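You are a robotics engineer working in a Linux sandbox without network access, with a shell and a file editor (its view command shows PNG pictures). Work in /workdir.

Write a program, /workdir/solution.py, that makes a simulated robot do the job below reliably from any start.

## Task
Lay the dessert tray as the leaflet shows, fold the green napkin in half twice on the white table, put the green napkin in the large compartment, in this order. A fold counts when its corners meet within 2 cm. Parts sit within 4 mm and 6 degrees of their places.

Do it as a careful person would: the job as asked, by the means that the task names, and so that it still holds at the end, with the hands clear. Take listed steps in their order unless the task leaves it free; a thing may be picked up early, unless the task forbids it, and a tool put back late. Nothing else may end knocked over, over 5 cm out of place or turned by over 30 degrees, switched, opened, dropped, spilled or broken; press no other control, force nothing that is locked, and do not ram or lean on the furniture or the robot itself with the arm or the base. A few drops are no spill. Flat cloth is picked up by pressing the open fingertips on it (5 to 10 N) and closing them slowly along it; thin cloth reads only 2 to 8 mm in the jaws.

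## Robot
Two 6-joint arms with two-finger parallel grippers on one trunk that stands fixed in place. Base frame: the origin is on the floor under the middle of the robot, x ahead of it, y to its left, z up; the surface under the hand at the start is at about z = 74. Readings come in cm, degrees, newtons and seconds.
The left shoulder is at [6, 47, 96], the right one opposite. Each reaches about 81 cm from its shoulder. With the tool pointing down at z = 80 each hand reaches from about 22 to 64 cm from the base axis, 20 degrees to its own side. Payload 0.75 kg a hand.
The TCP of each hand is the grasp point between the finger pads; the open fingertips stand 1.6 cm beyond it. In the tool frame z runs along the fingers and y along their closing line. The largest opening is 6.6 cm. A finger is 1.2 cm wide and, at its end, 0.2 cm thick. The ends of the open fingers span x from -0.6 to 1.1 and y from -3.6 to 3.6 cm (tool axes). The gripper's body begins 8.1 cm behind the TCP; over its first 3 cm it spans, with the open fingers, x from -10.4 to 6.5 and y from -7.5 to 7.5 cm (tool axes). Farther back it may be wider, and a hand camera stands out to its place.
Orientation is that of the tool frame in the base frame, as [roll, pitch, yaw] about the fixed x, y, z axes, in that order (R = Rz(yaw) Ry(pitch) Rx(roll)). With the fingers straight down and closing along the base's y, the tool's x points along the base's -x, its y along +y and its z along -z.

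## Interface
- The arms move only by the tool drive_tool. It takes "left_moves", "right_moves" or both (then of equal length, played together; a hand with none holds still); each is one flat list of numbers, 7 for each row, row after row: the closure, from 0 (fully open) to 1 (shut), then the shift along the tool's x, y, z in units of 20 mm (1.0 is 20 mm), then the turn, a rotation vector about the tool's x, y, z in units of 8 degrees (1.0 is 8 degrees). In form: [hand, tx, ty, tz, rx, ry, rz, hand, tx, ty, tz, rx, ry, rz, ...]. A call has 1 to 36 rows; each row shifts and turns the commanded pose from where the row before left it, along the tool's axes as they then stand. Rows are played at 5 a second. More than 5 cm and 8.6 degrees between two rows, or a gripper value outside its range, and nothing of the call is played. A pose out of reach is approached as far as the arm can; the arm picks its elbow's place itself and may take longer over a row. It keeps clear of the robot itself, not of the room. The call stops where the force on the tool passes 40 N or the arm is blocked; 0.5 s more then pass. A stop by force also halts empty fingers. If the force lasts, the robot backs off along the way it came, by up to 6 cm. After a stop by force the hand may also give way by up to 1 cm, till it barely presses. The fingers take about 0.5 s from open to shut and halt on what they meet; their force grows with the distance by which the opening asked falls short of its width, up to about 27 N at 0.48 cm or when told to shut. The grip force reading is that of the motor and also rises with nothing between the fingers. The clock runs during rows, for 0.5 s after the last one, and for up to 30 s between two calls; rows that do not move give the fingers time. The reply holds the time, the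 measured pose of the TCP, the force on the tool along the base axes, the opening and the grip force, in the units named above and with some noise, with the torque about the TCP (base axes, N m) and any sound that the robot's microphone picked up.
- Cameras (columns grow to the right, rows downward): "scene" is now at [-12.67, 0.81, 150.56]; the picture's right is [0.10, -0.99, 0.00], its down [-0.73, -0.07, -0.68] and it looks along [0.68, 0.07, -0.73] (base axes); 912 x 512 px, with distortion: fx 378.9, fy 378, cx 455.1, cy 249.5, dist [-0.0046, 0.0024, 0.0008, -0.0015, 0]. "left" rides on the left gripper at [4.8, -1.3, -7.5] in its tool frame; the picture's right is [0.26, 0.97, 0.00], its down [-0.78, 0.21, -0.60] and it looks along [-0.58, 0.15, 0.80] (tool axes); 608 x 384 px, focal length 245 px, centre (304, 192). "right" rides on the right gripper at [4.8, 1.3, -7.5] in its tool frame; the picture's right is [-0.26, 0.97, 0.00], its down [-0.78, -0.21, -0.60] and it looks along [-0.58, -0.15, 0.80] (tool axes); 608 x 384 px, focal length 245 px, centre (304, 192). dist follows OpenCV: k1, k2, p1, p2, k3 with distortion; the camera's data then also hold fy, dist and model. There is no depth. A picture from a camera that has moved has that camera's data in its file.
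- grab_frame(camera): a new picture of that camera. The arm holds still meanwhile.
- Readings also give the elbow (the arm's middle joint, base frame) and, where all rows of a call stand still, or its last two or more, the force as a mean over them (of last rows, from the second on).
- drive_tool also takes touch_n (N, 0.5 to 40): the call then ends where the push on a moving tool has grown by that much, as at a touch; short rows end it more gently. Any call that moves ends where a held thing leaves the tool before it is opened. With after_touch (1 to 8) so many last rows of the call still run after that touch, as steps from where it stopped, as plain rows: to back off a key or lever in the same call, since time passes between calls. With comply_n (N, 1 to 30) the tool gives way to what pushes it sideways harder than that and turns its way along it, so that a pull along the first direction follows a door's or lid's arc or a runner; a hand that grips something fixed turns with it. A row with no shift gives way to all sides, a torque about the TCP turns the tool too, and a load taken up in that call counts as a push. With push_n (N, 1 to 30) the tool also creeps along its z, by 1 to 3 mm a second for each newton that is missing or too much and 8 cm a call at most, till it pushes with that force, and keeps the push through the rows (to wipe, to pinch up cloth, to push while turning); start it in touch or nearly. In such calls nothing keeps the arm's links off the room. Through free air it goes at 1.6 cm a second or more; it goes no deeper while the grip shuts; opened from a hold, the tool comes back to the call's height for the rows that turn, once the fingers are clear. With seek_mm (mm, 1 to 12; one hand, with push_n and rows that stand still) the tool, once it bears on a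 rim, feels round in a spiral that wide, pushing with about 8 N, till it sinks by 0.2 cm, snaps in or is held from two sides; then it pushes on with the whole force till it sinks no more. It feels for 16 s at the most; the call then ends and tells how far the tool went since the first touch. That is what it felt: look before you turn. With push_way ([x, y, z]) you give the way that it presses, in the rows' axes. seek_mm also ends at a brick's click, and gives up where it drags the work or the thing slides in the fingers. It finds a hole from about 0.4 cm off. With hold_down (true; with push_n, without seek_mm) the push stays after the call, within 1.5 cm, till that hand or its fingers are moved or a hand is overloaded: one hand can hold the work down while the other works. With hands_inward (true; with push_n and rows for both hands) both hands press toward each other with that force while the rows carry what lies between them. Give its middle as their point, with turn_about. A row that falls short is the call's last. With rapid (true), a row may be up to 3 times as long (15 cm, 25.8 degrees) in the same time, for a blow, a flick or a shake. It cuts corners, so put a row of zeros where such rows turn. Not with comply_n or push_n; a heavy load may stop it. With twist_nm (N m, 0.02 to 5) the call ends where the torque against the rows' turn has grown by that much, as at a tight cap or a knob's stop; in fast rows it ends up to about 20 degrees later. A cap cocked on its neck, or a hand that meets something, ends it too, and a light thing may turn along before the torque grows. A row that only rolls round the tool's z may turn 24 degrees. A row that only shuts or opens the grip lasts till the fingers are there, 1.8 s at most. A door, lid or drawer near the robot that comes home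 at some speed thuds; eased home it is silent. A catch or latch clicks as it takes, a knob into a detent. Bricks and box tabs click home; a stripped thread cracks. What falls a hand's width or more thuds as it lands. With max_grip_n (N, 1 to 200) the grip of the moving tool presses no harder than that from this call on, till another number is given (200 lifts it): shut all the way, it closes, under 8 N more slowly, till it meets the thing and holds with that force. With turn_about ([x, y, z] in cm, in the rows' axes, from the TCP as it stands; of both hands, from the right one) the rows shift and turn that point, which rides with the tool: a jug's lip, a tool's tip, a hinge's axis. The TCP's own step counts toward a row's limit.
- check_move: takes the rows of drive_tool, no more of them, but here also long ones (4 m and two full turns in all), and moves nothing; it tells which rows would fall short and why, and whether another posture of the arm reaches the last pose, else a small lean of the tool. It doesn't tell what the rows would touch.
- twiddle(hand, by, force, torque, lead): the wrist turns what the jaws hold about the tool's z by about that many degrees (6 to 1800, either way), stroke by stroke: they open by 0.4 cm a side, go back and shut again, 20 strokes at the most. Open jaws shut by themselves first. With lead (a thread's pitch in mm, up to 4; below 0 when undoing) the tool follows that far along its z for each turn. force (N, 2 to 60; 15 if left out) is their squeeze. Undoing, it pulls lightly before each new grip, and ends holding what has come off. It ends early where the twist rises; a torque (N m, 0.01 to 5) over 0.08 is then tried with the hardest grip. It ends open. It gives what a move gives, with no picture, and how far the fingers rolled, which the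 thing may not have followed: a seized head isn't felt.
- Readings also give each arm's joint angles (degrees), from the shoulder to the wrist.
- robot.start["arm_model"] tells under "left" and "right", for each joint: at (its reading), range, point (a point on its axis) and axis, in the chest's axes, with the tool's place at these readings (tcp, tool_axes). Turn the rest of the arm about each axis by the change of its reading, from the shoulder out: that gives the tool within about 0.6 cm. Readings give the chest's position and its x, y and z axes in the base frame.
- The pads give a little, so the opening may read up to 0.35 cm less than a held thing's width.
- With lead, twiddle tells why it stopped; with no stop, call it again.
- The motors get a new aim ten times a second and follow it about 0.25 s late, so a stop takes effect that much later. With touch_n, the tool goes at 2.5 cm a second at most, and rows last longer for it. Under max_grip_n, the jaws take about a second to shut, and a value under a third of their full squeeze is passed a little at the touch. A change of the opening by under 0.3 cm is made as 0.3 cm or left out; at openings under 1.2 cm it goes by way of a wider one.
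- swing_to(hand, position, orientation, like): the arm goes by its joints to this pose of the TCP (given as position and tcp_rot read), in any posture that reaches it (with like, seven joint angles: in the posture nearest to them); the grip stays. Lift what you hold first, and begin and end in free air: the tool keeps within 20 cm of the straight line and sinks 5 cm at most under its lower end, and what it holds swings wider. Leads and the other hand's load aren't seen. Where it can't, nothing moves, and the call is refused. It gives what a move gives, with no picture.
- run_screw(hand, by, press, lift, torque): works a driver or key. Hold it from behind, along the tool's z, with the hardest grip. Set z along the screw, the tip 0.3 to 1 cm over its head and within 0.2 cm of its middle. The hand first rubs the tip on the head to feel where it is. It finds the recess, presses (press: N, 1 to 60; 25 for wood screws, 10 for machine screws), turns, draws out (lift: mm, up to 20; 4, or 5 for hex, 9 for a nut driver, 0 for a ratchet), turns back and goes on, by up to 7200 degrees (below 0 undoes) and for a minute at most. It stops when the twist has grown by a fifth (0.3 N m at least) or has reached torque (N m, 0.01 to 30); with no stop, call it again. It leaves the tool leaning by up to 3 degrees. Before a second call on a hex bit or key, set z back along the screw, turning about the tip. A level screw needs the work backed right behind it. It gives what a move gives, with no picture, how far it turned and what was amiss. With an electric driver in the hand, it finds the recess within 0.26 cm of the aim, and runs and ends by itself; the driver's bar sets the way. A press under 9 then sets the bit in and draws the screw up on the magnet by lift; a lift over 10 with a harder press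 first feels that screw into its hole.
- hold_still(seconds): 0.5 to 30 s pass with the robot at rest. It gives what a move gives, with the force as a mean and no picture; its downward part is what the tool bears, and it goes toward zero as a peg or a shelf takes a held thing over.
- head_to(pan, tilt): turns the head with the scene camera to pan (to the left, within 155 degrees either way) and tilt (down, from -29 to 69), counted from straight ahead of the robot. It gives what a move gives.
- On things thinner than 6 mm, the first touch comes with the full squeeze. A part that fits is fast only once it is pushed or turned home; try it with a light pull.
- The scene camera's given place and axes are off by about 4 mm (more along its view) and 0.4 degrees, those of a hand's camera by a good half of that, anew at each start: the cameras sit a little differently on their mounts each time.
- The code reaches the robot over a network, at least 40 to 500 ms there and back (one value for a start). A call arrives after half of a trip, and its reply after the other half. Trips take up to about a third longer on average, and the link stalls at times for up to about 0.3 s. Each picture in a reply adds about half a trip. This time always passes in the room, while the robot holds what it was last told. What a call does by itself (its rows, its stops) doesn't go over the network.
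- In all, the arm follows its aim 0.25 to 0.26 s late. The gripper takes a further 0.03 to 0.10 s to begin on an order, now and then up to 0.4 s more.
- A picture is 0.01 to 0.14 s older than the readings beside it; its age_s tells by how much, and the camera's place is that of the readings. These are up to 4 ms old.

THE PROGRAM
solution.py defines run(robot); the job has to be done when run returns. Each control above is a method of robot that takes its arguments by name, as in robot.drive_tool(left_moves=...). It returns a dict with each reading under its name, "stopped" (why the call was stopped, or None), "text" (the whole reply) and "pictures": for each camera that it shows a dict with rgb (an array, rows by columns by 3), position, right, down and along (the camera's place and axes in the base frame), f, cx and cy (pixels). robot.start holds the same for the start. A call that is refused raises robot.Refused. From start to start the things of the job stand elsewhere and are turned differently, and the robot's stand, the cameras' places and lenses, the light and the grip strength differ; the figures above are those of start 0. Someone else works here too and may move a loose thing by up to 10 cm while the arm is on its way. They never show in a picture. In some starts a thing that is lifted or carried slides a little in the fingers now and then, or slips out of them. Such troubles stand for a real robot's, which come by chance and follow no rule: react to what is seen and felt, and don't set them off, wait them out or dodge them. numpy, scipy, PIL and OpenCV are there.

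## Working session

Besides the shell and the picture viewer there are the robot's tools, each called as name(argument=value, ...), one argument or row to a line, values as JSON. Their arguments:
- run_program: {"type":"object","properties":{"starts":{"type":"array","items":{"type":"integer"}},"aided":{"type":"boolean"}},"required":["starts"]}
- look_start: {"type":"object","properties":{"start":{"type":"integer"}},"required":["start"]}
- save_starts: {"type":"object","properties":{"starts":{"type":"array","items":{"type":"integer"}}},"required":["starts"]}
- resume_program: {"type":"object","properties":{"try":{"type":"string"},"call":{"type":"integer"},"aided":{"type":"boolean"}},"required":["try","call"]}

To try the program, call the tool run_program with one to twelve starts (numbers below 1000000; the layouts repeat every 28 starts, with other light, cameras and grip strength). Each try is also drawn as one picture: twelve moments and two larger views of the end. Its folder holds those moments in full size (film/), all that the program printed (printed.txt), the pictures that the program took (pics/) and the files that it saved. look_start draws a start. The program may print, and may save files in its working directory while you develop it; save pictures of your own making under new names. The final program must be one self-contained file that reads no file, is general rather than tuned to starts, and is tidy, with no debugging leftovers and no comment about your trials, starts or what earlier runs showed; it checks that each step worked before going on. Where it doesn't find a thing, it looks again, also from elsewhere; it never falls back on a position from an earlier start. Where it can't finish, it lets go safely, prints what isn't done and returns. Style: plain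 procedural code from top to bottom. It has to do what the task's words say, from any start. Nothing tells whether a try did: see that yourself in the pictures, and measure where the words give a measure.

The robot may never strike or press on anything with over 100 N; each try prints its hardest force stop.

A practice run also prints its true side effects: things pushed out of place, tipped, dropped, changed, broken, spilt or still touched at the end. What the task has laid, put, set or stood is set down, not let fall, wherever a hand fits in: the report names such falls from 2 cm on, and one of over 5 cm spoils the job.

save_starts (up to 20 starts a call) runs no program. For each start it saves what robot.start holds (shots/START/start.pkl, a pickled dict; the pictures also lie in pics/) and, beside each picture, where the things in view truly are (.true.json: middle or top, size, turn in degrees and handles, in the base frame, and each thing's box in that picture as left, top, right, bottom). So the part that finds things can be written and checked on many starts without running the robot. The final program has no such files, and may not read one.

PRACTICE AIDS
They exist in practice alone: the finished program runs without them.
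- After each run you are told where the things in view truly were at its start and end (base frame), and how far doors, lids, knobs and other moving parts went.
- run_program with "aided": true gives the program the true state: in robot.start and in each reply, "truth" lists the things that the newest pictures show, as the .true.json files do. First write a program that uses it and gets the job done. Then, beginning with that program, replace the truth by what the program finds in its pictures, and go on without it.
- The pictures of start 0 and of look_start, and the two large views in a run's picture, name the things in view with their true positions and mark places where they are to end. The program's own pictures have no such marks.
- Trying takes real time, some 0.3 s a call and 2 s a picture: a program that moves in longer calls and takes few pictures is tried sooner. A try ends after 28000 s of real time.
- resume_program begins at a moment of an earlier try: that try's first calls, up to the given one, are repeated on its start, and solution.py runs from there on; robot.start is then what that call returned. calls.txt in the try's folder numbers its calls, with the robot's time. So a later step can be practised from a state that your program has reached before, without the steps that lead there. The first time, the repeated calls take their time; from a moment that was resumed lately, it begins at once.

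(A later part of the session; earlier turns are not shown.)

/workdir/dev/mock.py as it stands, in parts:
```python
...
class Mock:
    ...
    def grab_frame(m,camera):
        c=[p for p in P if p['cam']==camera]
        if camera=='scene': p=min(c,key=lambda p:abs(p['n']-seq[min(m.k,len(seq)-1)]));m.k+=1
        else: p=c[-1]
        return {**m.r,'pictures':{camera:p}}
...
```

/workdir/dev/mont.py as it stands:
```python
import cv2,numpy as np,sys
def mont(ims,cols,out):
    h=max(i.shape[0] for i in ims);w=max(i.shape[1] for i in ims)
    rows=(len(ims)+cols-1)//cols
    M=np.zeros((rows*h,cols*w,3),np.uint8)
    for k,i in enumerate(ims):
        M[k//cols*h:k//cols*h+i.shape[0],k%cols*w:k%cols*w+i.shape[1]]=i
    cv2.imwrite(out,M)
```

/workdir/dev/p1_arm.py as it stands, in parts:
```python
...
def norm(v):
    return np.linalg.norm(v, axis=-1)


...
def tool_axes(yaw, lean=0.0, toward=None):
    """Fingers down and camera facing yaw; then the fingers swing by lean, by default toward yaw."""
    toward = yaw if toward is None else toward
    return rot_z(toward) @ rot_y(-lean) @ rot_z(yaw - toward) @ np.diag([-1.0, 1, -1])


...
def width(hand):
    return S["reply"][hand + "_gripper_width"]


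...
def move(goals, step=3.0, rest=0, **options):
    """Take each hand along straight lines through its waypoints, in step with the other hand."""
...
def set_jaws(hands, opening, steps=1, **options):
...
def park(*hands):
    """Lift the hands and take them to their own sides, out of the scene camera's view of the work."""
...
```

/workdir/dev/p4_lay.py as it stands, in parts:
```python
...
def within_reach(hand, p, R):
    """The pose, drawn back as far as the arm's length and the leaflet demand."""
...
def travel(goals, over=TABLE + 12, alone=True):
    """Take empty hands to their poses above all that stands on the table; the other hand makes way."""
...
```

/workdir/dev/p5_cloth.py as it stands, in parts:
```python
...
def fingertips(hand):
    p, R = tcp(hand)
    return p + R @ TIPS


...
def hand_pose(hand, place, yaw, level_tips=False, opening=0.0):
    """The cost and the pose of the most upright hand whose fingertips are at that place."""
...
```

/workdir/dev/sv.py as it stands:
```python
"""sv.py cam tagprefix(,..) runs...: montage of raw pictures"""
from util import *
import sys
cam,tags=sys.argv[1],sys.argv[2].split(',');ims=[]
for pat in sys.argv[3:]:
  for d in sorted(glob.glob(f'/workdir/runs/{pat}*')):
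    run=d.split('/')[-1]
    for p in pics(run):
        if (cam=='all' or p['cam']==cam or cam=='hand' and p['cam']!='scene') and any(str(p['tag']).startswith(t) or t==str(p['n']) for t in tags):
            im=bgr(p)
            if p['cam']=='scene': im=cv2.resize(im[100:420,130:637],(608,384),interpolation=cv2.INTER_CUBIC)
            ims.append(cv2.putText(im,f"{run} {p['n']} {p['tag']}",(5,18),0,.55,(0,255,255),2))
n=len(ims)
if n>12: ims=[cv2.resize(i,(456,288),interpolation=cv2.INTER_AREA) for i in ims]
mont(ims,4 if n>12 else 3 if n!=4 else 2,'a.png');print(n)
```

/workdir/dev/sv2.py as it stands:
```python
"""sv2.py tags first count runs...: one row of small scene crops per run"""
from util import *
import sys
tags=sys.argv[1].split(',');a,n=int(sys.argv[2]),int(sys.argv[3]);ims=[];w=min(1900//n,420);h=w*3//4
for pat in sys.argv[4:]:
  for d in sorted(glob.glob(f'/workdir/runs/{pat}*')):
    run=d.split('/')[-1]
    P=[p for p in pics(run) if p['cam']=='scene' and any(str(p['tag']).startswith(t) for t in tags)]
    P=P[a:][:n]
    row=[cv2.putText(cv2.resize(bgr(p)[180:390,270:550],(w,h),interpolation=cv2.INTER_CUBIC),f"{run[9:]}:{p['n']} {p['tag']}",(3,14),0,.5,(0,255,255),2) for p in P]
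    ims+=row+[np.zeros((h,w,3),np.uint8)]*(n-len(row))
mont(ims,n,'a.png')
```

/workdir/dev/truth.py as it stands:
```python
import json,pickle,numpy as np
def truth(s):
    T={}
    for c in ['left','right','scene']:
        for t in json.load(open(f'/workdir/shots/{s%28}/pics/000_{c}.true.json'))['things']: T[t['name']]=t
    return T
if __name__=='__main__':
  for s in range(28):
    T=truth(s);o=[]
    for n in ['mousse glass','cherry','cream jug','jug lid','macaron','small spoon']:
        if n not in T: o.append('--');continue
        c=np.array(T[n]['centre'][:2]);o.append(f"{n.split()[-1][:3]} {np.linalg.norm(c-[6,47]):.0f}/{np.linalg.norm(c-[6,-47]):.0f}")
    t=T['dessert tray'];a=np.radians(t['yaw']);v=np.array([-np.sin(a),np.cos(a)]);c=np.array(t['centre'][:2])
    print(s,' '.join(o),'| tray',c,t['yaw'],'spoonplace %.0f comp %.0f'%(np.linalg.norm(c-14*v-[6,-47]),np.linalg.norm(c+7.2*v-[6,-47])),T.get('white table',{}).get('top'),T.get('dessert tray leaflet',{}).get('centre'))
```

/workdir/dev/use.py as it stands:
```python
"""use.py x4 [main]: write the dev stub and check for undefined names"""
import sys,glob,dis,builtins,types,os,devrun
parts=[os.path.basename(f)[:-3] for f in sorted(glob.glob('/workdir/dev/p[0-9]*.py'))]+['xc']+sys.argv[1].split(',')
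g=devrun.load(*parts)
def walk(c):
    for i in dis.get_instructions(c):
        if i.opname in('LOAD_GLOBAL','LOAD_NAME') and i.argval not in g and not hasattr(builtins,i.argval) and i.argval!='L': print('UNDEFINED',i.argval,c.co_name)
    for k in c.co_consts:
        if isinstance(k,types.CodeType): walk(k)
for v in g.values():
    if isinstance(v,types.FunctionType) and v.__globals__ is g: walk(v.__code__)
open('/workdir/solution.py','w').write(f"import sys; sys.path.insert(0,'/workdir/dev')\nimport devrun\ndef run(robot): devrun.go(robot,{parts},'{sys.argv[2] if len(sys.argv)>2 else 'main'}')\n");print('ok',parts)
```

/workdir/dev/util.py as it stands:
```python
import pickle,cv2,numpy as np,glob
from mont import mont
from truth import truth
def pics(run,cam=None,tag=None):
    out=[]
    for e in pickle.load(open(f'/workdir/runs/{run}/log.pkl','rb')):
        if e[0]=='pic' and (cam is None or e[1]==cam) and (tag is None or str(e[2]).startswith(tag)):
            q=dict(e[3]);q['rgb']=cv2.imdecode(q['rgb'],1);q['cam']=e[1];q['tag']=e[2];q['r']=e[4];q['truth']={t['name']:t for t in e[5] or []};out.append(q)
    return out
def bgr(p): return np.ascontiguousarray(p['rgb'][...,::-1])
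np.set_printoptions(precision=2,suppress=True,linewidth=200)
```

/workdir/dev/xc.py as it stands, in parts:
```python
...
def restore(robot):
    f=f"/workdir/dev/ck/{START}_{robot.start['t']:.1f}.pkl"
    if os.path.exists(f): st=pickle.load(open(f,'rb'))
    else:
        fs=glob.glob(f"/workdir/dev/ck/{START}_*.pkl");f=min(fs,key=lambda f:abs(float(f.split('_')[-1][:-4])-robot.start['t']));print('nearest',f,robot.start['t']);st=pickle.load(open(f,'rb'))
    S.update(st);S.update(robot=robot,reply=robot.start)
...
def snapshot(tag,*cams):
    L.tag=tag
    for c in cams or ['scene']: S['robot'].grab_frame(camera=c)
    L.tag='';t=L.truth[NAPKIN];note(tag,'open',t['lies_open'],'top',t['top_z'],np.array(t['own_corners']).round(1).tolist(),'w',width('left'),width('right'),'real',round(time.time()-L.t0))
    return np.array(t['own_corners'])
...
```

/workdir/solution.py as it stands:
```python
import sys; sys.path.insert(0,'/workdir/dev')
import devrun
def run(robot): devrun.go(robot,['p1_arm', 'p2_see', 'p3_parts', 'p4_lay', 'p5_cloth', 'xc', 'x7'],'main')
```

View /workdir/dev/a.png

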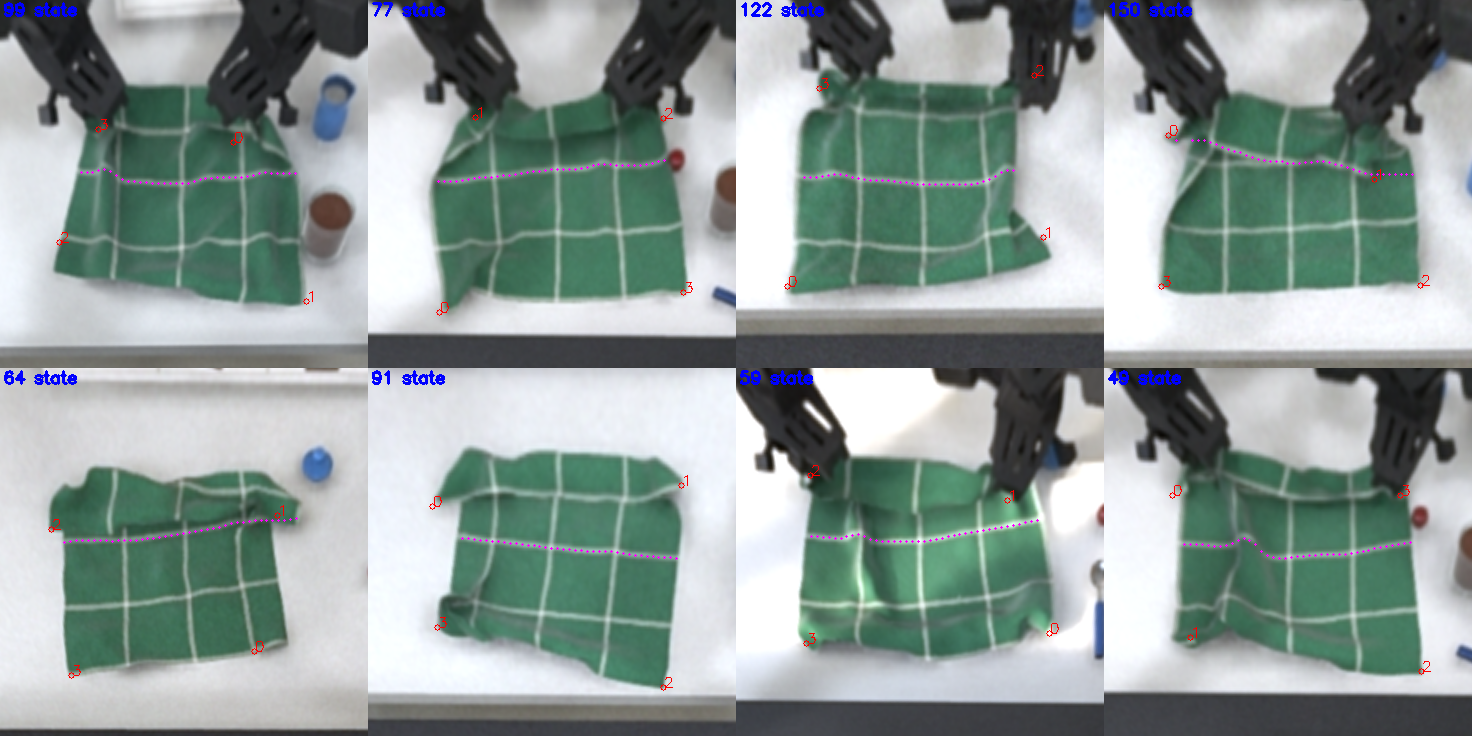

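run_program(
  starts=[2,3,10,12,19,23,27,13],
  aided=true,
)

```text
start 2: the program ran to its end; ended at 216 s after 93 calls; force stops 0; side effects: dt napkin is still touched; picture: runs/020_start2/film.png
truly, at the start (base frame, cm): dessert tray middle [37.9, -40.8, 75.0], turned 178.0 degrees; mousse glass middle [41.1, -8.3, 77.2], turned -163.0 degrees; cherry middle [44.8, -17.5, 75.0], turned 114.0 degrees; cream jug middle [29.1, -7.7, 76.5], turned 22.0 degrees; jug lid middle [52.5, -11.1, 75.3], turned 150.0 degrees; macaron middle [50.7, -5.0, 75.0], turned -176.0 degrees; small spoon middle [33.5, -17.0, 74.5], turned 0.0 degrees; green napkin middle [50.8, 21.2, 76.4], its own corners [[54.9, 17.9, 74.1], [48.7, 10.7, 74.3], [46.3, 18.0, 78.9], [59.0, 32.8, 74.1]], 22% lying open; white table top [52.5, 0.0, 74.0], turned -90.0 degrees; large compartment top [37.7, -48.0, 74.5], turned 178.0 degrees; dessert tray leaflet middle [74.2, 2.2, 87.3], turned -87.0 degrees
truly, at the end (base frame, cm): dessert tray middle [38.4, -42.5, 75.0], turned 177.0 degrees; mousse glass middle [45.9, -34.5, 77.8], turned 173.0 degrees; cherry middle [44.8, -17.5, 75.0], turned 114.0 degrees; cream jug middle [38.4, -33.8, 77.1], turned -20.0 degrees; jug lid middle [45.7, -27.5, 76.2], turned 136.0 degrees; macaron middle [30.9, -31.7, 76.0], turned 171.0 degrees; small spoon middle [33.5, -17.0, 74.5], turned 0.0 degrees; green napkin middle [28.9, 64.6, 85.4], its own corners [[20.6, 51.9, 74.3], [33.5, 63.5, 75.2], [26.4, 67.3, 99.9], [24.2, 68.2, 85.6]], 22% lying open; white table top [52.5, 0.0, 74.0], turned -90.0 degrees; large compartment top [38.0, -49.7, 74.5], turned 177.0 degrees

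start 3: the program ran to its end; ended at 271 s after 112 calls; force stops 0; side effects: dt napkin is still touched; picture: runs/020_start3/film.png
truly, at the start (base frame, cm): dessert tray middle [44.5, -46.2, 75.0], turned -172.0 degrees; mousse glass middle [37.2, -13.5, 77.2], turned -76.0 degrees; cherry middle [57.5, 0.5, 75.0], turned -68.0 degrees; cream jug middle [52.5, -15.9, 76.5], turned -86.0 degrees; jug lid middle [45.6, -8.8, 75.3], turned -26.0 degrees; macaron middle [54.4, -5.7, 75.0], turned -67.0 degrees; small spoon middle [35.8, -2.4, 74.5], turned 69.0 degrees; green napkin middle [51.3, 13.0, 76.2], its own corners [[56.7, 10.4, 74.1], [50.6, 3.6, 74.6], [45.9, 7.7, 76.0], [56.3, 22.3, 74.1]], 21% lying open; white table top [57.5, -5.0, 74.0], turned -90.0 degrees; large compartment top [45.5, -53.4, 74.5], turned -172.0 degrees
truly, at the end (base frame, cm): dessert tray middle [44.3, -46.0, 75.0], turned -172.0 degrees; mousse glass middle [50.0, -36.6, 77.8], turned -100.0 degrees; cherry middle [47.4, 81.6, 75.0], turned -5.0 degrees; cream jug middle [42.8, -37.8, 77.6], turned -109.0 degrees; jug lid middle [50.0, -30.8, 76.1], turned -50.0 degrees; macaron middle [36.1, -38.6, 75.6], turned -92.0 degrees; small spoon middle [44.3, -30.4, 76.0], turned 37.0 degrees; green napkin middle [26.0, 63.8, 83.6], its own corners [[36.0, 54.3, 74.8], [24.7, 71.2, 84.6], [30.6, 67.2, 84.8], [32.4, 61.1, 74.1]], 21% lying open; white table top [57.5, -5.0, 74.0], turned -90.0 degrees; large compartment top [45.4, -53.1, 74.5], turned -172.0 degrees

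start 10: the program ran to its end; ended at 280 s after 111 calls; force stops 0; side effects: none; picture: runs/020_start10/film.png
truly, at the start (base frame, cm): dessert tray middle [57.2, -34.3, 75.0], turned -89.0 degrees; mousse glass middle [56.5, 5.0, 77.2], turned 41.0 degrees; cherry middle [50.6, -16.0, 75.0], turned -168.0 degrees; cream jug middle [48.7, -9.0, 76.5], turned -104.0 degrees; jug lid middle [44.6, 1.2, 75.3], turned -7.0 degrees; macaron middle [63.4, -6.7, 75.0], turned 66.0 degrees; small spoon middle [38.6, 8.5, 74.5], turned -178.0 degrees; green napkin middle [52.2, 31.4, 76.4], its own corners [[56.9, 28.7, 74.1], [53.4, 22.1, 75.4], [47.7, 31.3, 74.1], [56.6, 42.6, 74.1]], 20% lying open; white table top [57.5, 10.0, 74.0], turned -90.0 degrees; large compartment top [64.4, -34.2, 74.5], turned -89.0 degrees
truly, at the end (base frame, cm): dessert tray middle [57.0, -34.8, 75.0], turned -88.0 degrees; mousse glass middle [62.4, 82.4, 77.2], turned 114.0 degrees; cherry middle [50.6, -16.0, 75.0], turned -168.0 degrees; jug lid middle [52.0, 81.8, 75.3], turned 80.0 degrees; macaron middle [49.0, -42.6, 75.6], turned 36.0 degrees; small spoon middle [37.7, 80.1, 74.5], turned -81.0 degrees; green napkin middle [38.3, -6.4, 76.6], its own corners [[40.3, 6.5, 74.1], [45.1, -16.5, 74.1], [45.8, -1.2, 74.4], [43.4, -12.3, 74.1]], 24% lying open; white table top [57.5, 10.0, 74.0], turned -90.0 degrees; large compartment top [64.3, -34.6, 74.5], turned -88.0 degrees

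start 12: the program ran to its end; ended at 315 s after 137 calls; force stops 0; side effects: none; picture: runs/020_start12/film.png
truly, at the start (base frame, cm): dessert tray middle [48.6, -44.9, 75.0], turned 87.0 degrees; mousse glass middle [56.5, -23.8, 77.2], turned 156.0 degrees; cherry middle [41.3, -18.8, 75.0], turned 5.0 degrees; cream jug middle [45.4, -10.5, 76.5], turned -75.0 degrees; jug lid middle [54.6, -11.4, 75.3], turned 97.0 degrees; macaron middle [44.6, 0.7, 75.0], turned 97.0 degrees; small spoon middle [30.1, -0.8, 74.5], turned 48.0 degrees; green napkin middle [47.4, 19.9, 76.3], its own corners [[51.2, 16.8, 74.1], [44.4, 11.3, 74.3], [41.4, 16.1, 74.1], [56.3, 30.2, 74.1]], 22% lying open; white table top [52.5, 0.0, 74.0], turned -90.0 degrees; large compartment top [41.4, -44.5, 74.5], turned 87.0 degrees; dessert tray leaflet middle [75.0, 1.5, 87.3], turned -90.0 degrees
truly, at the end (base frame, cm): dessert tray middle [48.6, -44.9, 75.0], turned 87.0 degrees; mousse glass middle [56.5, -23.8, 77.2], turned 156.0 degrees; cherry middle [41.3, -18.8, 75.0], turned 5.0 degrees; cream jug middle [57.0, -44.8, 77.1], turned -116.0 degrees; macaron middle [42.2, 82.2, 75.0], turned -168.0 degrees; green napkin middle [50.6, 1.9, 75.5], its own corners [[45.9, 6.4, 74.1], [45.9, -7.3, 74.3], [48.1, 11.2, 77.7], [50.3, 12.5, 74.1]], 22% lying open; white table top [52.5, 0.0, 74.0], turned -90.0 degrees; large compartment top [41.4, -44.5, 74.5], turned 87.0 degrees; dessert tray leaflet middle [75.0, 1.5, 87.3], turned -90.0 degrees
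in spread_out
    raise Unfinished("the napkin could not be spread out")
Unfinished: the napkin could not be spread out

start 19: the program ran to its end; ended at 332 s after 141 calls; force stops 0; side effects: none; picture: runs/020_start19/film.png
truly, at the start (base frame, cm): dessert tray middle [41.5, -35.6, 75.0], turned -178.0 degrees; mousse glass middle [53.6, 4.3, 77.2], turned 6.0 degrees; cherry middle [68.1, -14.9, 75.0], turned 120.0 degrees; cream jug middle [50.0, -7.3, 76.5], turned 169.0 degrees; jug lid middle [38.6, 1.8, 75.3], turned 149.0 degrees; macaron middle [45.0, 4.1, 75.0], turned -95.0 degrees; small spoon middle [33.4, -8.3, 74.5], turned -49.0 degrees; green napkin middle [44.3, 26.5, 76.3], its own corners [[51.0, 24.0, 74.1], [47.3, 16.7, 74.7], [36.5, 23.4, 74.1], [53.4, 37.9, 74.1]], 24% lying open; large compartment top [41.8, -42.8, 74.5], turned -178.0 degrees
truly, at the end (base frame, cm): dessert tray middle [41.5, -35.6, 75.0], turned -178.0 degrees; mousse glass middle [61.5, 83.1, 77.2], turned 81.0 degrees; cherry middle [68.1, -14.9, 75.0], turned 120.0 degrees; cream jug middle [57.6, -6.8, 76.5], turned -176.0 degrees; jug lid middle [51.7, 82.5, 75.3], turned -119.0 degrees; macaron middle [40.9, 82.7, 75.0], turned -3.0 degrees; small spoon middle [42.0, -22.8, 76.2], turned -69.0 degrees; green napkin middle [39.4, -7.5, 75.3], its own corners [[45.4, 2.7, 74.1], [41.0, -8.1, 74.1], [46.7, -16.7, 74.1], [49.7, 1.3, 74.1]], 29% lying open; white table top [57.5, 5.0, 74.0], turned -90.0 degrees; large compartment top [41.8, -42.8, 74.5], turned -178.0 degrees

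start 23: the program ran to its end; ended at 355 s after 138 calls; force stops 1, the hardest at 40 N; side effects: dt napkin is still touched; picture: runs/020_start23/film.png
truly, at the start (base frame, cm): dessert tray middle [58.2, -38.3, 75.0], turned 80.0 degrees; mousse glass middle [36.9, -15.8, 77.2], turned 90.0 degrees; cherry middle [43.6, -9.2, 75.0], turned 107.0 degrees; cream jug middle [54.9, -18.6, 76.5], turned -154.0 degrees; jug lid middle [59.9, -10.6, 75.3], turned 75.0 degrees; macaron middle [57.0, -3.2, 75.0], turned 27.0 degrees; small spoon middle [25.1, -19.7, 74.5], turned -113.0 degrees; green napkin middle [51.0, 19.8, 76.0], its own corners [[55.7, 14.7, 74.1], [48.9, 8.7, 75.7], [44.3, 25.9, 77.4], [58.0, 29.0, 74.1]], 19% lying open; white table top [52.5, 0.0, 74.0], turned -90.0 degrees; large compartment top [51.1, -37.1, 74.5], turned 80.0 degrees; dessert tray leaflet middle [74.3, 7.5, 87.3], turned -90.0 degrees
truly, at the end (base frame, cm): dessert tray middle [58.5, -37.6, 75.0], turned 81.0 degrees; mousse glass middle [37.0, -15.5, 77.2], turned 90.0 degrees; cream jug middle [68.5, -39.0, 77.2], turned -124.0 degrees; jug lid middle [72.9, -45.9, 76.1], turned 42.0 degrees; macaron middle [68.9, -31.1, 75.8], turned 1.0 degrees; small spoon middle [25.1, -19.7, 74.5], turned -113.0 degrees; green napkin middle [47.9, 11.7, 75.8], its own corners [[36.0, 8.7, 74.6], [47.9, 30.3, 76.5], [41.0, 14.6, 74.1], [48.3, -8.4, 76.9]], 37% lying open; white table top [52.5, 0.0, 74.0], turned -90.0 degrees; large compartment top [51.3, -36.5, 74.5], turned 81.0 degrees; dessert tray leaflet middle [74.3, 7.5, 87.3], turned -90.0 degrees
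truly, parts that move: light switch rocker turns from -7 (shut) to 7 (open) degrees: 7 at the start, 7 to 7 on the way, 7 at the end
in spread_out
    raise Unfinished("the napkin could not be spread out")
Unfinished: the napkin could not be spread out

start 27: the program ran to its end; ended at 290 s after 119 calls; force stops 0; side effects: none; picture: runs/020_start27/film.png
truly, at the start (base frame, cm): dessert tray middle [48.1, -41.1, 75.0], turned -94.0 degrees; mousse glass middle [32.4, -10.1, 77.2], turned 9.0 degrees; cherry middle [53.5, -1.4, 75.0], turned 46.0 degrees; cream jug middle [45.7, -19.4, 76.5], turned 136.0 degrees; jug lid middle [61.3, -13.3, 75.3], turned -58.0 degrees; macaron middle [59.7, 0.7, 75.0], turned -162.0 degrees; small spoon middle [37.9, 5.8, 74.5], turned 12.0 degrees; green napkin middle [54.4, 22.0, 76.2], its own corners [[60.3, 20.1, 74.1], [53.7, 12.6, 74.4], [49.4, 17.0, 74.2], [60.0, 33.4, 74.1]], 22% lying open; white table top [57.5, 5.0, 74.0], turned -90.0 degrees; large compartment top [55.4, -41.5, 74.5], turned -94.0 degrees
truly, at the end (base frame, cm): dessert tray middle [48.3, -40.5, 75.0], turned -94.0 degrees; mousse glass middle [40.4, -32.8, 77.8], turned -23.0 degrees; cherry middle [34.7, -49.2, 75.7], turned -7.0 degrees; cream jug middle [39.8, -40.4, 77.1], turned 110.0 degrees; jug lid middle [33.1, -39.3, 75.9], turned 42.0 degrees; macaron middle [41.5, 81.5, 75.0], turned -80.0 degrees; small spoon middle [35.5, 84.6, 74.5], turned 116.0 degrees; green napkin middle [37.6, -7.3, 75.4], its own corners [[36.2, -21.2, 74.1], [48.4, -2.0, 74.1], [49.5, 4.4, 74.1], [46.4, -12.2, 74.1]], 34% lying open; white table top [57.5, 5.0, 74.0], turned -90.0 degrees; large compartment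 top [55.5, -41.1, 74.5], turned -94.0 degrees

start 13: the program ran to its end; ended at 284 s after 118 calls; force stops 0; side effects: none; picture: runs/020_start13/film.png
truly, at the start (base frame, cm): dessert tray middle [61.4, -30.6, 75.0], turned -91.0 degrees; mousse glass middle [41.7, 4.1, 77.2], turned 146.0 degrees; cherry middle [44.0, -3.8, 75.0], turned -116.0 degrees; cream jug middle [51.9, -4.7, 76.5], turned -53.0 degrees; jug lid middle [50.0, 2.2, 75.3], turned 180.0 degrees; macaron middle [60.2, -2.6, 75.0], turned -1.0 degrees; small spoon middle [35.1, -12.7, 74.5], turned 85.0 degrees; green napkin middle [45.9, 25.6, 76.6], its own corners [[51.9, 21.0, 74.1], [44.6, 14.7, 74.1], [37.7, 24.3, 76.3], [50.0, 39.3, 75.6]], 20% lying open; white table top [57.5, 5.0, 74.0], turned -90.0 degrees; large compartment top [68.7, -30.7, 74.5], turned -91.0 degrees
truly, at the end (base frame, cm): dessert tray middle [61.0, -31.4, 75.0], turned -89.0 degrees; mousse glass middle [57.3, 75.0, 77.2], turned -134.0 degrees; cherry middle [46.0, -40.8, 75.7], turned -160.0 degrees; cream jug middle [52.5, -32.1, 77.1], turned -71.0 degrees; jug lid middle [52.1, 80.9, 75.3], turned -98.0 degrees; macaron middle [52.9, -38.8, 75.6], turned -29.0 degrees; small spoon middle [47.7, -29.0, 75.7], turned 59.0 degrees; green napkin middle [37.8, -7.1, 75.1], its own corners [[40.6, -23.2, 74.4], [49.8, 1.7, 74.1], [45.3, 5.3, 74.1], [42.4, -17.3, 74.1]], 35% lying open; white table top [57.5, 5.0, 74.0], turned -90.0 degrees; large compartment top [68.2, -31.3, 74.5], turned -89.0 degrees
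```

```bash
cd /workdir/dev; for d in ../runs/020*; do echo == $d; grep -h "GAPS\|STOP\|FOLD\|Error" $d/out.txt | cut -c1-150; done; python sv2.py state,fhang,down,fold -7 7 020
```

```text
== ../runs/020_start10
74 FOLD 9.75 [array([55.31, -9.15]), array([48.31, 26.29])] 36.13 101.17
91 GAPS fold1 [22.5 25.8 11.  21.  14.8 36.6]
93 FOLD 19.13 [array([35.11,  5.33]), array([47.79,  7.1 ])] 12.79 7.96
110 GAPS fold2 [23.5 15.3 11.4 19.1  9.5  4.5]
== ../runs/020_start12
== ../runs/020_start13
81 FOLD 4.43 [array([43.46, -8.52]), array([46.66, 19.11])] 27.82 83.41
98 GAPS fold1 [21.  32.7  8.4 33.2 41.4 24.8]
100 FOLD 20.58 [array([39.08,  3.72]), array([53.04,  9.01])] 14.92 20.76
117 GAPS fold2 [26.5  5.8 22.8  6.2 28.9 20.4]
== ../runs/020_start19
104 FOLD 4.5 [array([ 46.83, -11.82]), array([47.32, 17.8 ])] 29.62 89.06
121 GAPS fold1 [ 1.2 33.7  2.4 33.6 34.6 32.7]
123 FOLD 22.65 [array([36.39,  4.06]), array([49.03,  3.67])] 12.65 -1.72
140 GAPS fold2 [11.7 10.3 18.2  4.5 19.4 12.8]
== ../runs/020_start2
78 FOLD 4.35 [array([46.  , -7.28]), array([45.51, 21.85])] 29.13 90.96
89 GAPS fold1 [17.4 26.  14.5 21.6 30.4 15.4]
91 FOLD 1000 [array([26.09, 64.48]), array([37.79, 62.63])] 11.85 -9.02
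92 GAPS fold2 [17.4 26.  14.5 19.9 30.4 14.7]
== ../runs/020_start23
  STOP 4 quick_start>move>follow>drive stopped in row 27 (right hand): the force on the tool passed its limit at 40 N (the readings are from after the
== ../runs/020_start27
81 FOLD 5.11 [array([47.99, -7.84]), array([45.56, 17.57])] 25.52 95.47
98 GAPS fold1 [21.6 33.4 11.4 27.7 35.6 22. ]
100 FOLD 19.6 [array([36.86,  2.05]), array([51.17,  7.58])] 15.34 21.12
  STOP 106 fold_along>pinch>set_jaws>drive stopped in row 3 (left hand): the held thing left the tool; the commanded pose is now the measured one
118 GAPS fold2 [22.7  6.5 16.9 13.6 28.8 10.4]
== ../runs/020_start3
81 FOLD 4.58 [array([46.82, -6.56]), array([44.5 , 22.32])] 28.97 94.59
98 GAPS fold1 [ 3.  33.3  0.7 32.7 32.9 33.2]
100 FOLD 25.53 [array([35.89,  3.99]), array([50.03,  3.74])] 14.14 -1.01
111 GAPS fold2 [23.4  7.  12.9  7.7 17.9 17.3]
```

View /workdir/dev/a.png

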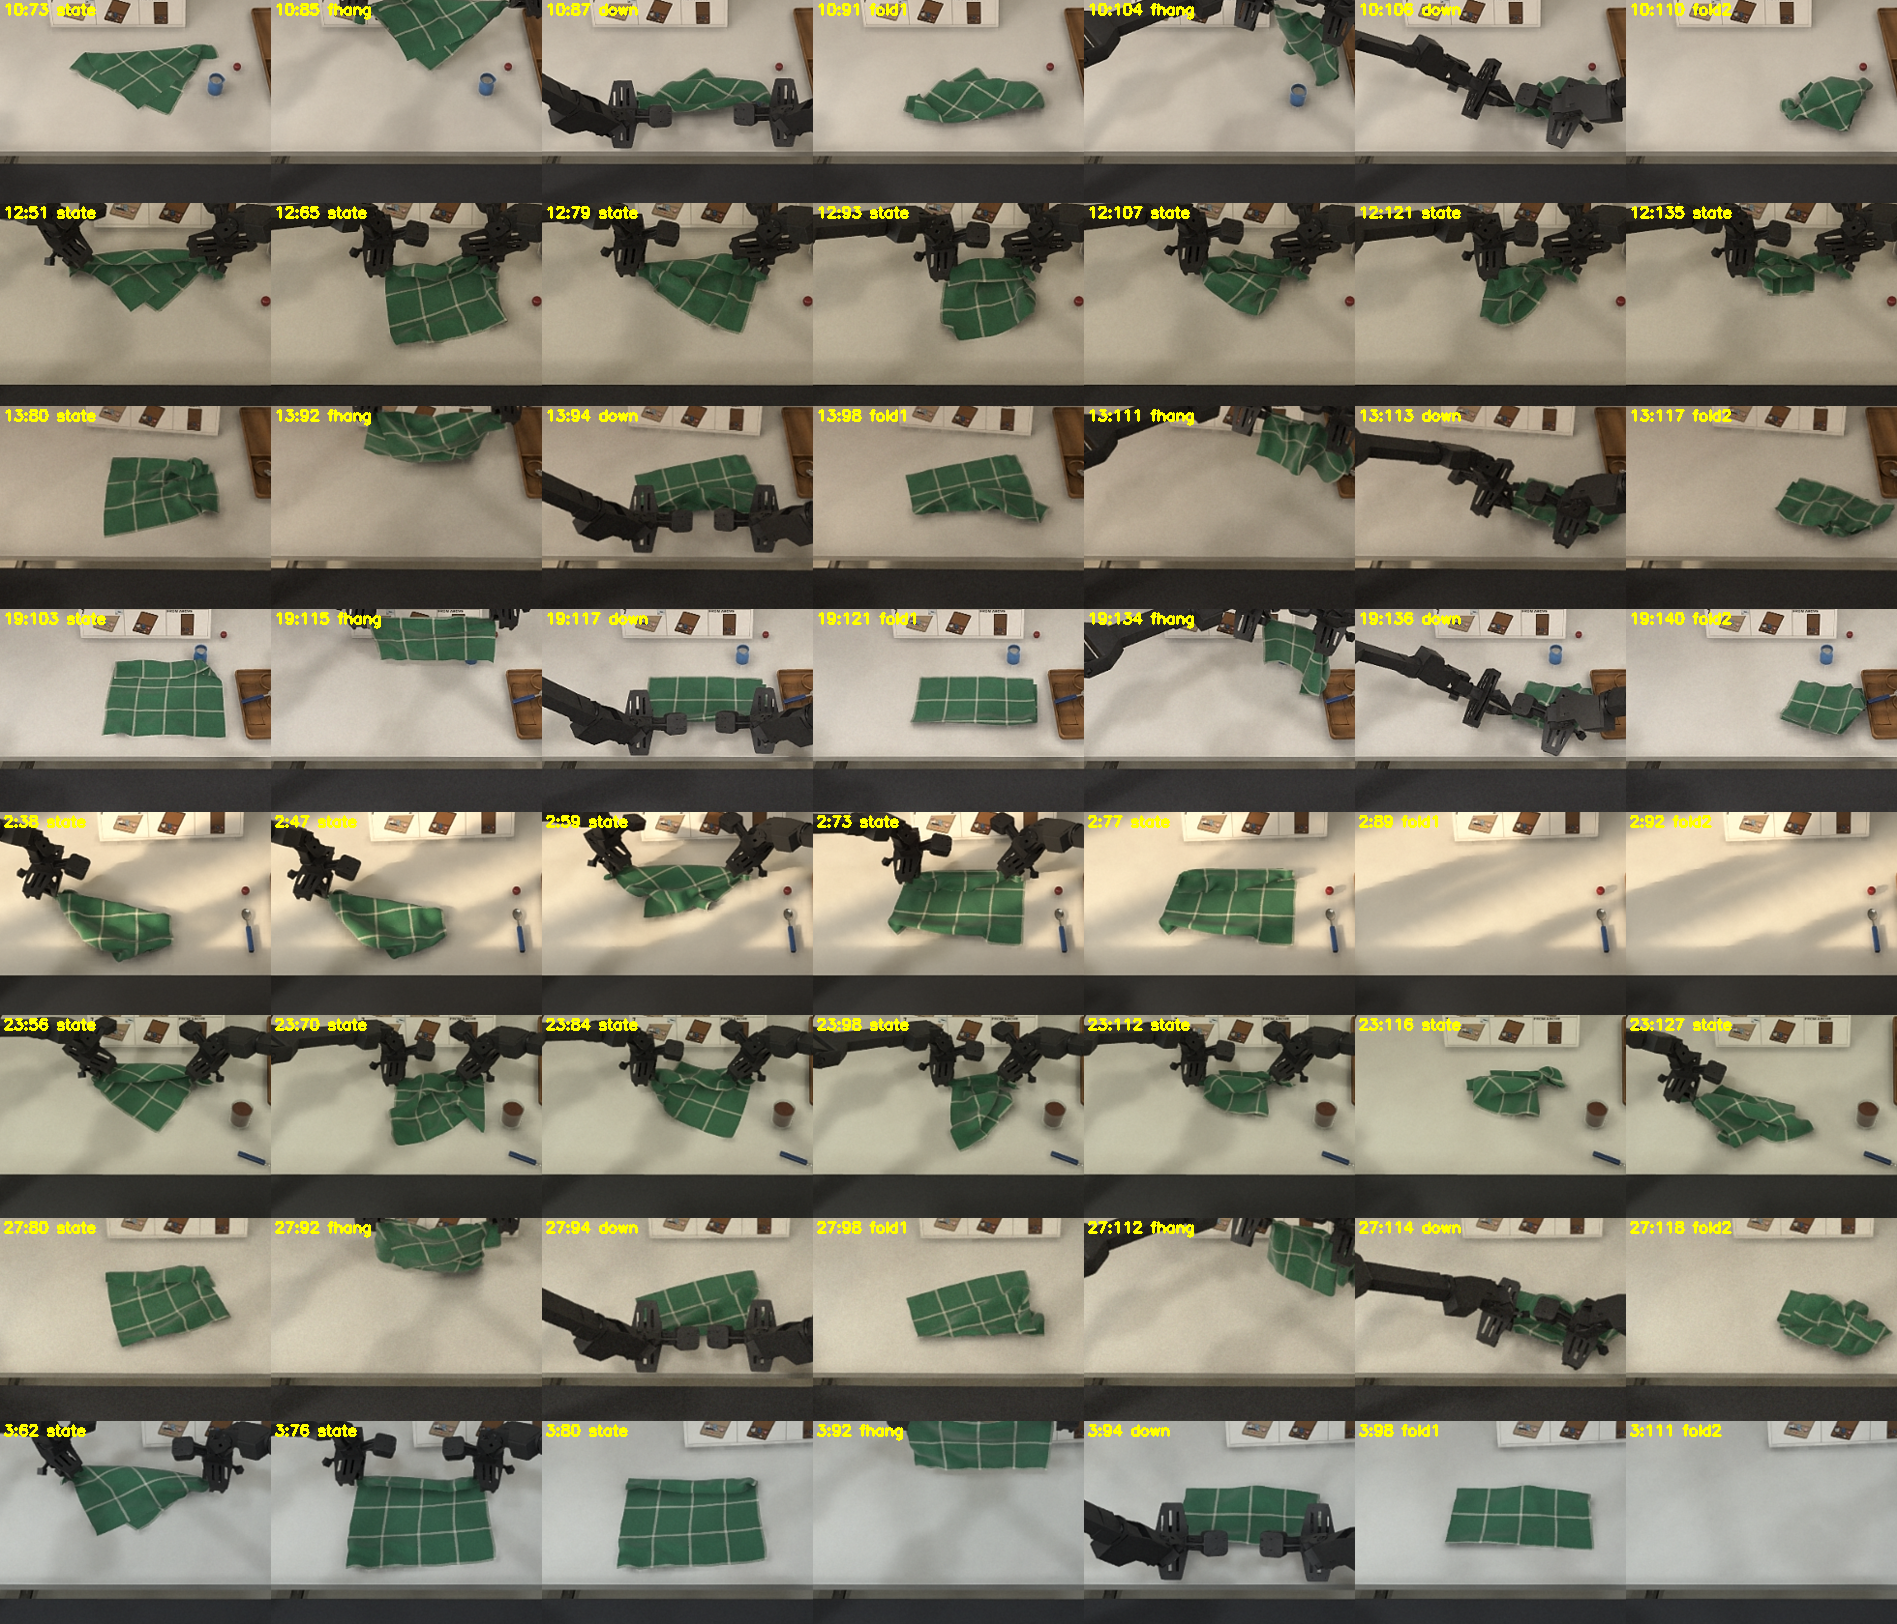

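```bash
cd /workdir/dev; for s in 19 3; do sed -n '/CHECKPOINT spread/,$p' ../runs/020_start$s/out.txt | grep -v "way\|CHECK" | cut -c1-175; done; grep -h PINCH ../runs/020*/out.txt | grep "w 0.0" ; python sv.py hand 108,109,113,114,127,128,132,133 020_start19; mv a.png b.png; python sv.py hand 104,105,109,110 020_start3;python - <<'E'
import cv2,numpy as np
a,b=cv2.imread('a.png'),cv2.imread('b.png');print(a.shape,b.shape)
E
python - <<'E'
from util import *
print([(p['n'],p['cam'],p['tag']) for p in pics('020_start19') if p['n']>103]);print([(p['n'],p['cam'],p['tag']) for p in pics('020_start3') if p['n']>80])
E
```

```text
104 FOLD 4.5 [array([ 46.83, -11.82]), array([47.32, 17.8 ])] 29.62 89.06
104 left [[-0.0, -0.14], [0.17, -0.14], [0.34, -0.14], [0.17, -0.14], [0.34, 0.0], [0.64, 0.0], [0.64, 0.0]] [23, 39, 31, 32, 28, 23, 24]
104 right [[0.0, 0.14], [0.17, 0.14], [0.33, 0.28], [0.17, 0.28], [0.34, 0.14], [0.64, 0.0], [0.64, 0.0]] [18, 29, 21, 23, 26, 28, 29]
112 PINCH left yaw -90 lean 8 f 7.6 [ 0.27 -0.24  0.2 ] w 0.19
113 PINCH right yaw 89 lean 8 f 4.0 [ 0.15  0.18 -0.01] w 0.19
115 fhang open 0.11 top 94.4 [[56.8, 20.8, 78.1], [53.9, 20.1, 78.0], [51.5, -12.6, 79.6], [55.5, -12.2, 78.8]] w 0.19 0.19 real 879
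117 down open 0.49 top 77.9 [[50.6, 21.1, 74.5], [50.0, 20.2, 74.1], [48.1, -13.4, 74.1], [50.3, -12.5, 74.1]] w 0.19 0.19 real 897
121 fold1 open 0.52 top 76.4 [[50.7, 21.1, 74.5], [50.0, 20.2, 74.1], [48.1, -13.4, 74.1], [50.3, -12.5, 74.1]] w 2.0 2.0 real 913
121 GAPS fold1 [ 1.2 33.7  2.4 33.6 34.6 32.7]
123 rect [42.64  3.7 ] [16.61 33.87] -3.22
123 FOLD 22.65 [array([36.39,  4.06]), array([49.03,  3.67])] 12.65 -1.72
123 left [[0.28, -0.01], [0.34, -0.26], [0.54, -0.37], [0.34, -0.44], [0.14, -0.49], [0.11, -0.74], [0.0, -0.69]] [6, 17, 9, 16, 24, 17, 21]
123 right [[0.64, -0.02], [0.66, 0.01], [0.58, 0.21], [0.44, 0.26], [0.41, 0.13], [0.51, -0.06], [0.37, 0.0]] [9, 29, 23, 21, 23, 30, 31]
131 PINCH left yaw -1 lean 16 f 5.5 [ 0.25 -0.27  0.25] w 0.19
132 PINCH right yaw -1 lean 39 f 2.4 [0.26 0.25 0.15] w 0.18
134 fhang open 0.13 top 94.7 [[51.6, -0.6, 78.6], [44.6, -10.4, 74.1], [48.5, -16.3, 74.1], [56.4, -1.5, 79.5]] w 0.19 0.18 real 979
136 down open 0.28 top 79.0 [[45.4, 2.7, 74.1], [41.0, -8.1, 74.1], [46.7, -16.7, 74.1], [49.4, 1.5, 74.1]] w 0.19 0.18 real 993
140 fold2 open 0.29 top 78.8 [[45.4, 2.7, 74.1], [41.0, -8.1, 74.1], [46.7, -16.7, 74.1], [49.7, 1.3, 74.1]] w 2.0 2.05 real 1004
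140 GAPS fold2 [11.7 10.3 18.2  4.5 19.4 12.8]
real 1004
81 FOLD 4.58 [array([46.82, -6.56]), array([44.5 , 22.32])] 28.97 94.59
81 left [[0.0, 0.0], [0.17, 0.01], [0.34, 0.0], [0.34, 0.0], [0.34, 0.0], [0.64, 0.0], [0.64, 0.0]] [28, 43, 25, 37, 28, 23, 24]
81 right [[-0.02, 0.27], [0.15, 0.29], [0.33, 0.28], [0.33, 0.28], [0.34, 0.14], [0.64, 0.0], [0.64, 0.0]] [14, 25, 20, 33, 27, 29, 29]
89 PINCH left yaw -85 lean 0 f 8.1 [ 0.22 -0.22  0.12] w 0.19
90 PINCH right yaw 94 lean 16 f 2.1 [ 0.14  0.28 -0.09] w 0.19
92 fhang open 0.12 top 94.9 [[53.2, -12.9, 78.6], [57.6, -13.4, 79.3], [58.5, 19.7, 78.8], [54.8, 19.5, 78.5]] w 0.19 0.19 real 539
94 down open 0.49 top 78.3 [[46.7, -12.8, 74.1], [49.6, -13.5, 74.1], [51.3, 19.8, 74.2], [50.5, 19.7, 74.1]] w 0.19 0.19 real 571
98 fold1 open 0.49 top 75.7 [[46.7, -12.8, 74.1], [49.6, -13.5, 74.1], [51.3, 19.8, 74.2], [50.6, 19.7, 74.1]] w 1.97 1.97 real 589
98 GAPS fold1 [ 3.  33.3  0.7 32.7 32.9 33.2]
100 rect [43.01  3.61] [17.73 33.08] -3.04
100 FOLD 25.53 [array([35.89,  3.99]), array([50.03,  3.74])] 14.14 -1.01
100 left [[0.41, -0.01], [0.45, -0.24], [0.6, -0.47], [0.42, -0.5], [0.39, -0.31], [0.27, -0.21], [0.09, -0.42]] [9, 18, 8, 14, 22, 23, 17]
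100 right [[0.41, -0.01], [0.43, -0.09], [0.71, -0.04], [0.61, 0.04], [0.55, -0.08], [0.27, -0.21], [0.09, -0.42]] [10, 22, 17, 16, 29, 15, 9]
108 PINCH left yaw -1 lean 24 f 2.9 [ 0.26 -0.15  0.21] w 0.16
109 PINCH right yaw 178 lean -24 f -0.5 [0.24 0.58 0.12] w 0.0
111 fold2 open 0.21 top 100.3 [[35.9, 54.3, 74.8], [24.5, 71.9, 85.1], [30.4, 68.1, 84.7], [32.4, 61.1, 74.1]] w 0.16 0.0 real 660
111 GAPS fold2 [23.4  7.  12.9  7.7 17.9 17.3]
real 663
67 PINCH left yaw -32 lean 10 f 3.8 [ 0.3  -0.35  0.11] w 0.0
45 PINCH right yaw 58 lean 20 f -0.6 [ 0.09  0.2  -0.07] w 0.0
87 PINCH right yaw 90 lean 16 f 2.4 [ 0.25  0.28 -0.04] w 0.0
109 PINCH right yaw 178 lean -24 f -0.5 [0.24 0.58 0.12] w 0.0
2
1
(384, 1824, 3) (384, 1824, 3)
[(106, 'left', 'above'), (107, 'right', 'above'), (112, 'left', 'held'), (113, 'right', 'held'), (115, 'scene', 'fhang'), (117, 'scene', 'down'), (121, 'scene', 'fold1'), (123, 'scene', ''), (125, 'left', 'above'), (126, 'right', 'above'), (131, 'left', 'held'), (132, 'right', 'held'), (134, 'scene', 'fhang'), (136, 'scene', 'down'), (140, 'scene', 'fold2')]
[(83, 'left', 'above'), (84, 'right', 'above'), (89, 'left', 'held'), (90, 'right', 'held'), (92, 'scene', 'fhang'), (94, 'scene', 'down'), (98, 'scene', 'fold1'), (100, 'scene', ''), (102, 'left', 'above'), (103, 'right', 'above'), (108, 'left', 'held'), (109, 'right', 'held'), (111, 'scene', 'fold2')]
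```

```bash
cd /workdir/dev; cat > pv.py <<'E'
"""pv.py run n n run n..: raw pictures"""
from util import *
import sys
ims=[]
for a in sys.argv[1:]:
    if '_' in a: run=a;P={p['n']:p for p in pics(a)};continue
    for p in ([P[min(k for k in P if k>=int(a))]] if a.isdigit() else [p for p in P.values() if str(p['tag']).startswith(a)]):
        im=bgr(p)
        if p['cam']=='scene': im=cv2.resize(im[140:380,230:610],(608,384),interpolation=cv2.INTER_CUBIC)
        ims.append(cv2.putText(im,f"{run[9:]}:{p['n']} {p['cam'][0]} {p['tag']}",(5,18),0,.6,(0,255,255),2))
n=len(ims)
if n>6: ims=[cv2.resize(i,(456,288),interpolation=cv2.INTER_AREA) for i in ims]
mont(ims,4 if n>6 else 3 if n!=4 else 2,'a.png')
E
python pv.py 020_start19 106 112 113 125 131 132 020_start3 89 90 102 103 108 109
```

```text
(no output)
```

View /workdir/dev/a.png

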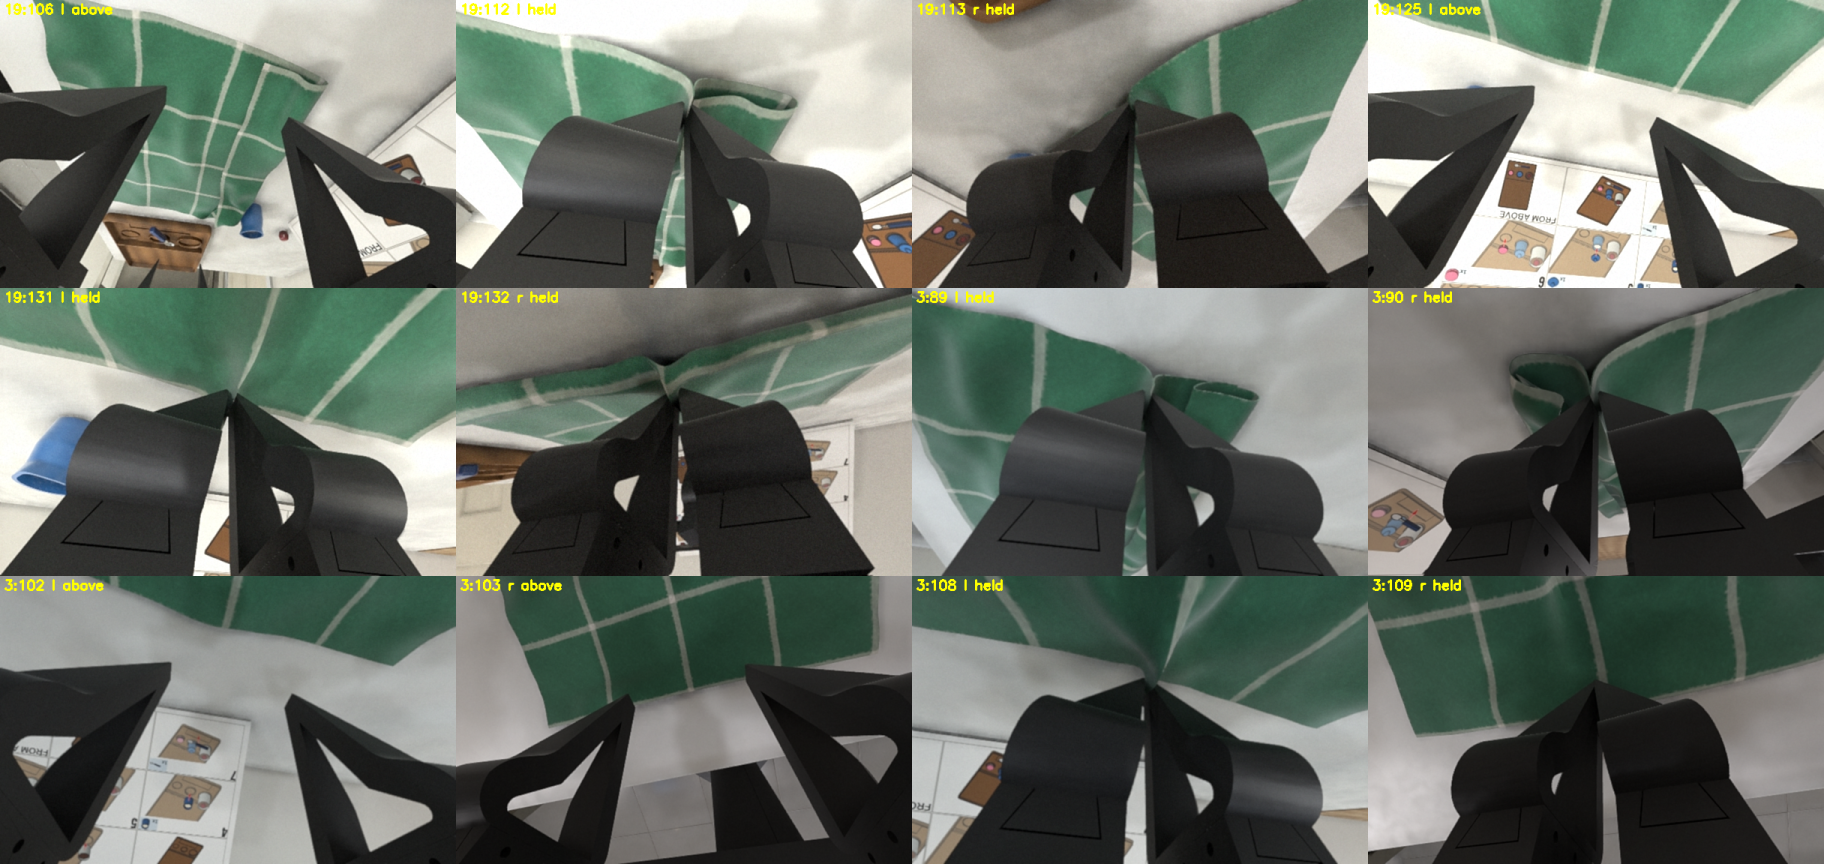

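```bash
cd /workdir/dev; cat > x8.py <<'E'
def corners(): 
    L.tag='t';S['robot'].grab_frame(camera='left');return np.array(L.truth[NAPKIN]['own_corners'])
def test(hand,spot,yaw,press,opening,steps,idx,roll=0,**opt):
    p,R=hand_pose(hand,at(spot,TABLE),yaw,True,OPENING)[1]
    S['closure'][hand]=1-opening/OPENING
    if norm(tcp(hand)[0]-p)>12: travel({hand:within_reach(hand,p+6*UP,R)},alone=False)
    move({hand:[(p+3*UP,R),(p+.8*UP,R)]},step=1.5,rest=1);f0=S['reply'][hand+'_force'][2]
    move({hand:[(p-press*UP,R)]},step=.5,rest=1);f1=S['reply'][hand+'_force'][2]-f0;z=fingertips(hand)[2]-TABLE
    set_jaws([hand],0,steps,**opt);w0=width(hand);f2=S['reply'][hand+'_force'][2]-f0
    move({hand:[(tcp(hand)[0]+(3.5+press)*UP,R)]},step=1,rest=1);C=corners()
    note('T press',press,'open',opening,'steps',steps,opt,'f',f1,f2,'z',z,'w',w0,width(hand),'Z',C[idx,2]-74,'rel',(C[idx,:2]-spot).round(1).tolist())
    move({hand:[(p+.1*UP,R)]},step=1,rest=1);set_jaws([hand],opening,3);move({hand:[(p+4*UP,R)]},step=1.5)
def main(robot):
    restore(robot);travel({'left':(np.array([45,16,86.]),tool_axes(0))})
    for press,opening,steps,opt in((.3,5.4,4,{}),(.6,5.4,4,{}),(1,5.4,4,{}),(.3,6.6,16,{}),(.6,6.6,16,{}),(1,6.6,16,{}),(.2,6.6,12,dict(push_n=6)),(1.6,6.6,4,{}),(.5,6.6,1,{}),(0,6.6,8,{})):
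        C=corners();spot=C[2:,:2].min(0)-[1.4,4.2]
        test('left',spot,0,press,opening,steps,[2,3],**opt)
    park('left');snapshot('end')
E
python use.py x8; grep -n hold_still ../runs/020_start3/calls.txt
```

```text
ok ['p1_arm', 'p2_see', 'p3_parts', 'p4_lay', 'p5_cloth', 'xc', 'x8']
81:81 205.4 s hold_still
99:99 245.8 s hold_still
112:112 270.8 s hold_still
```

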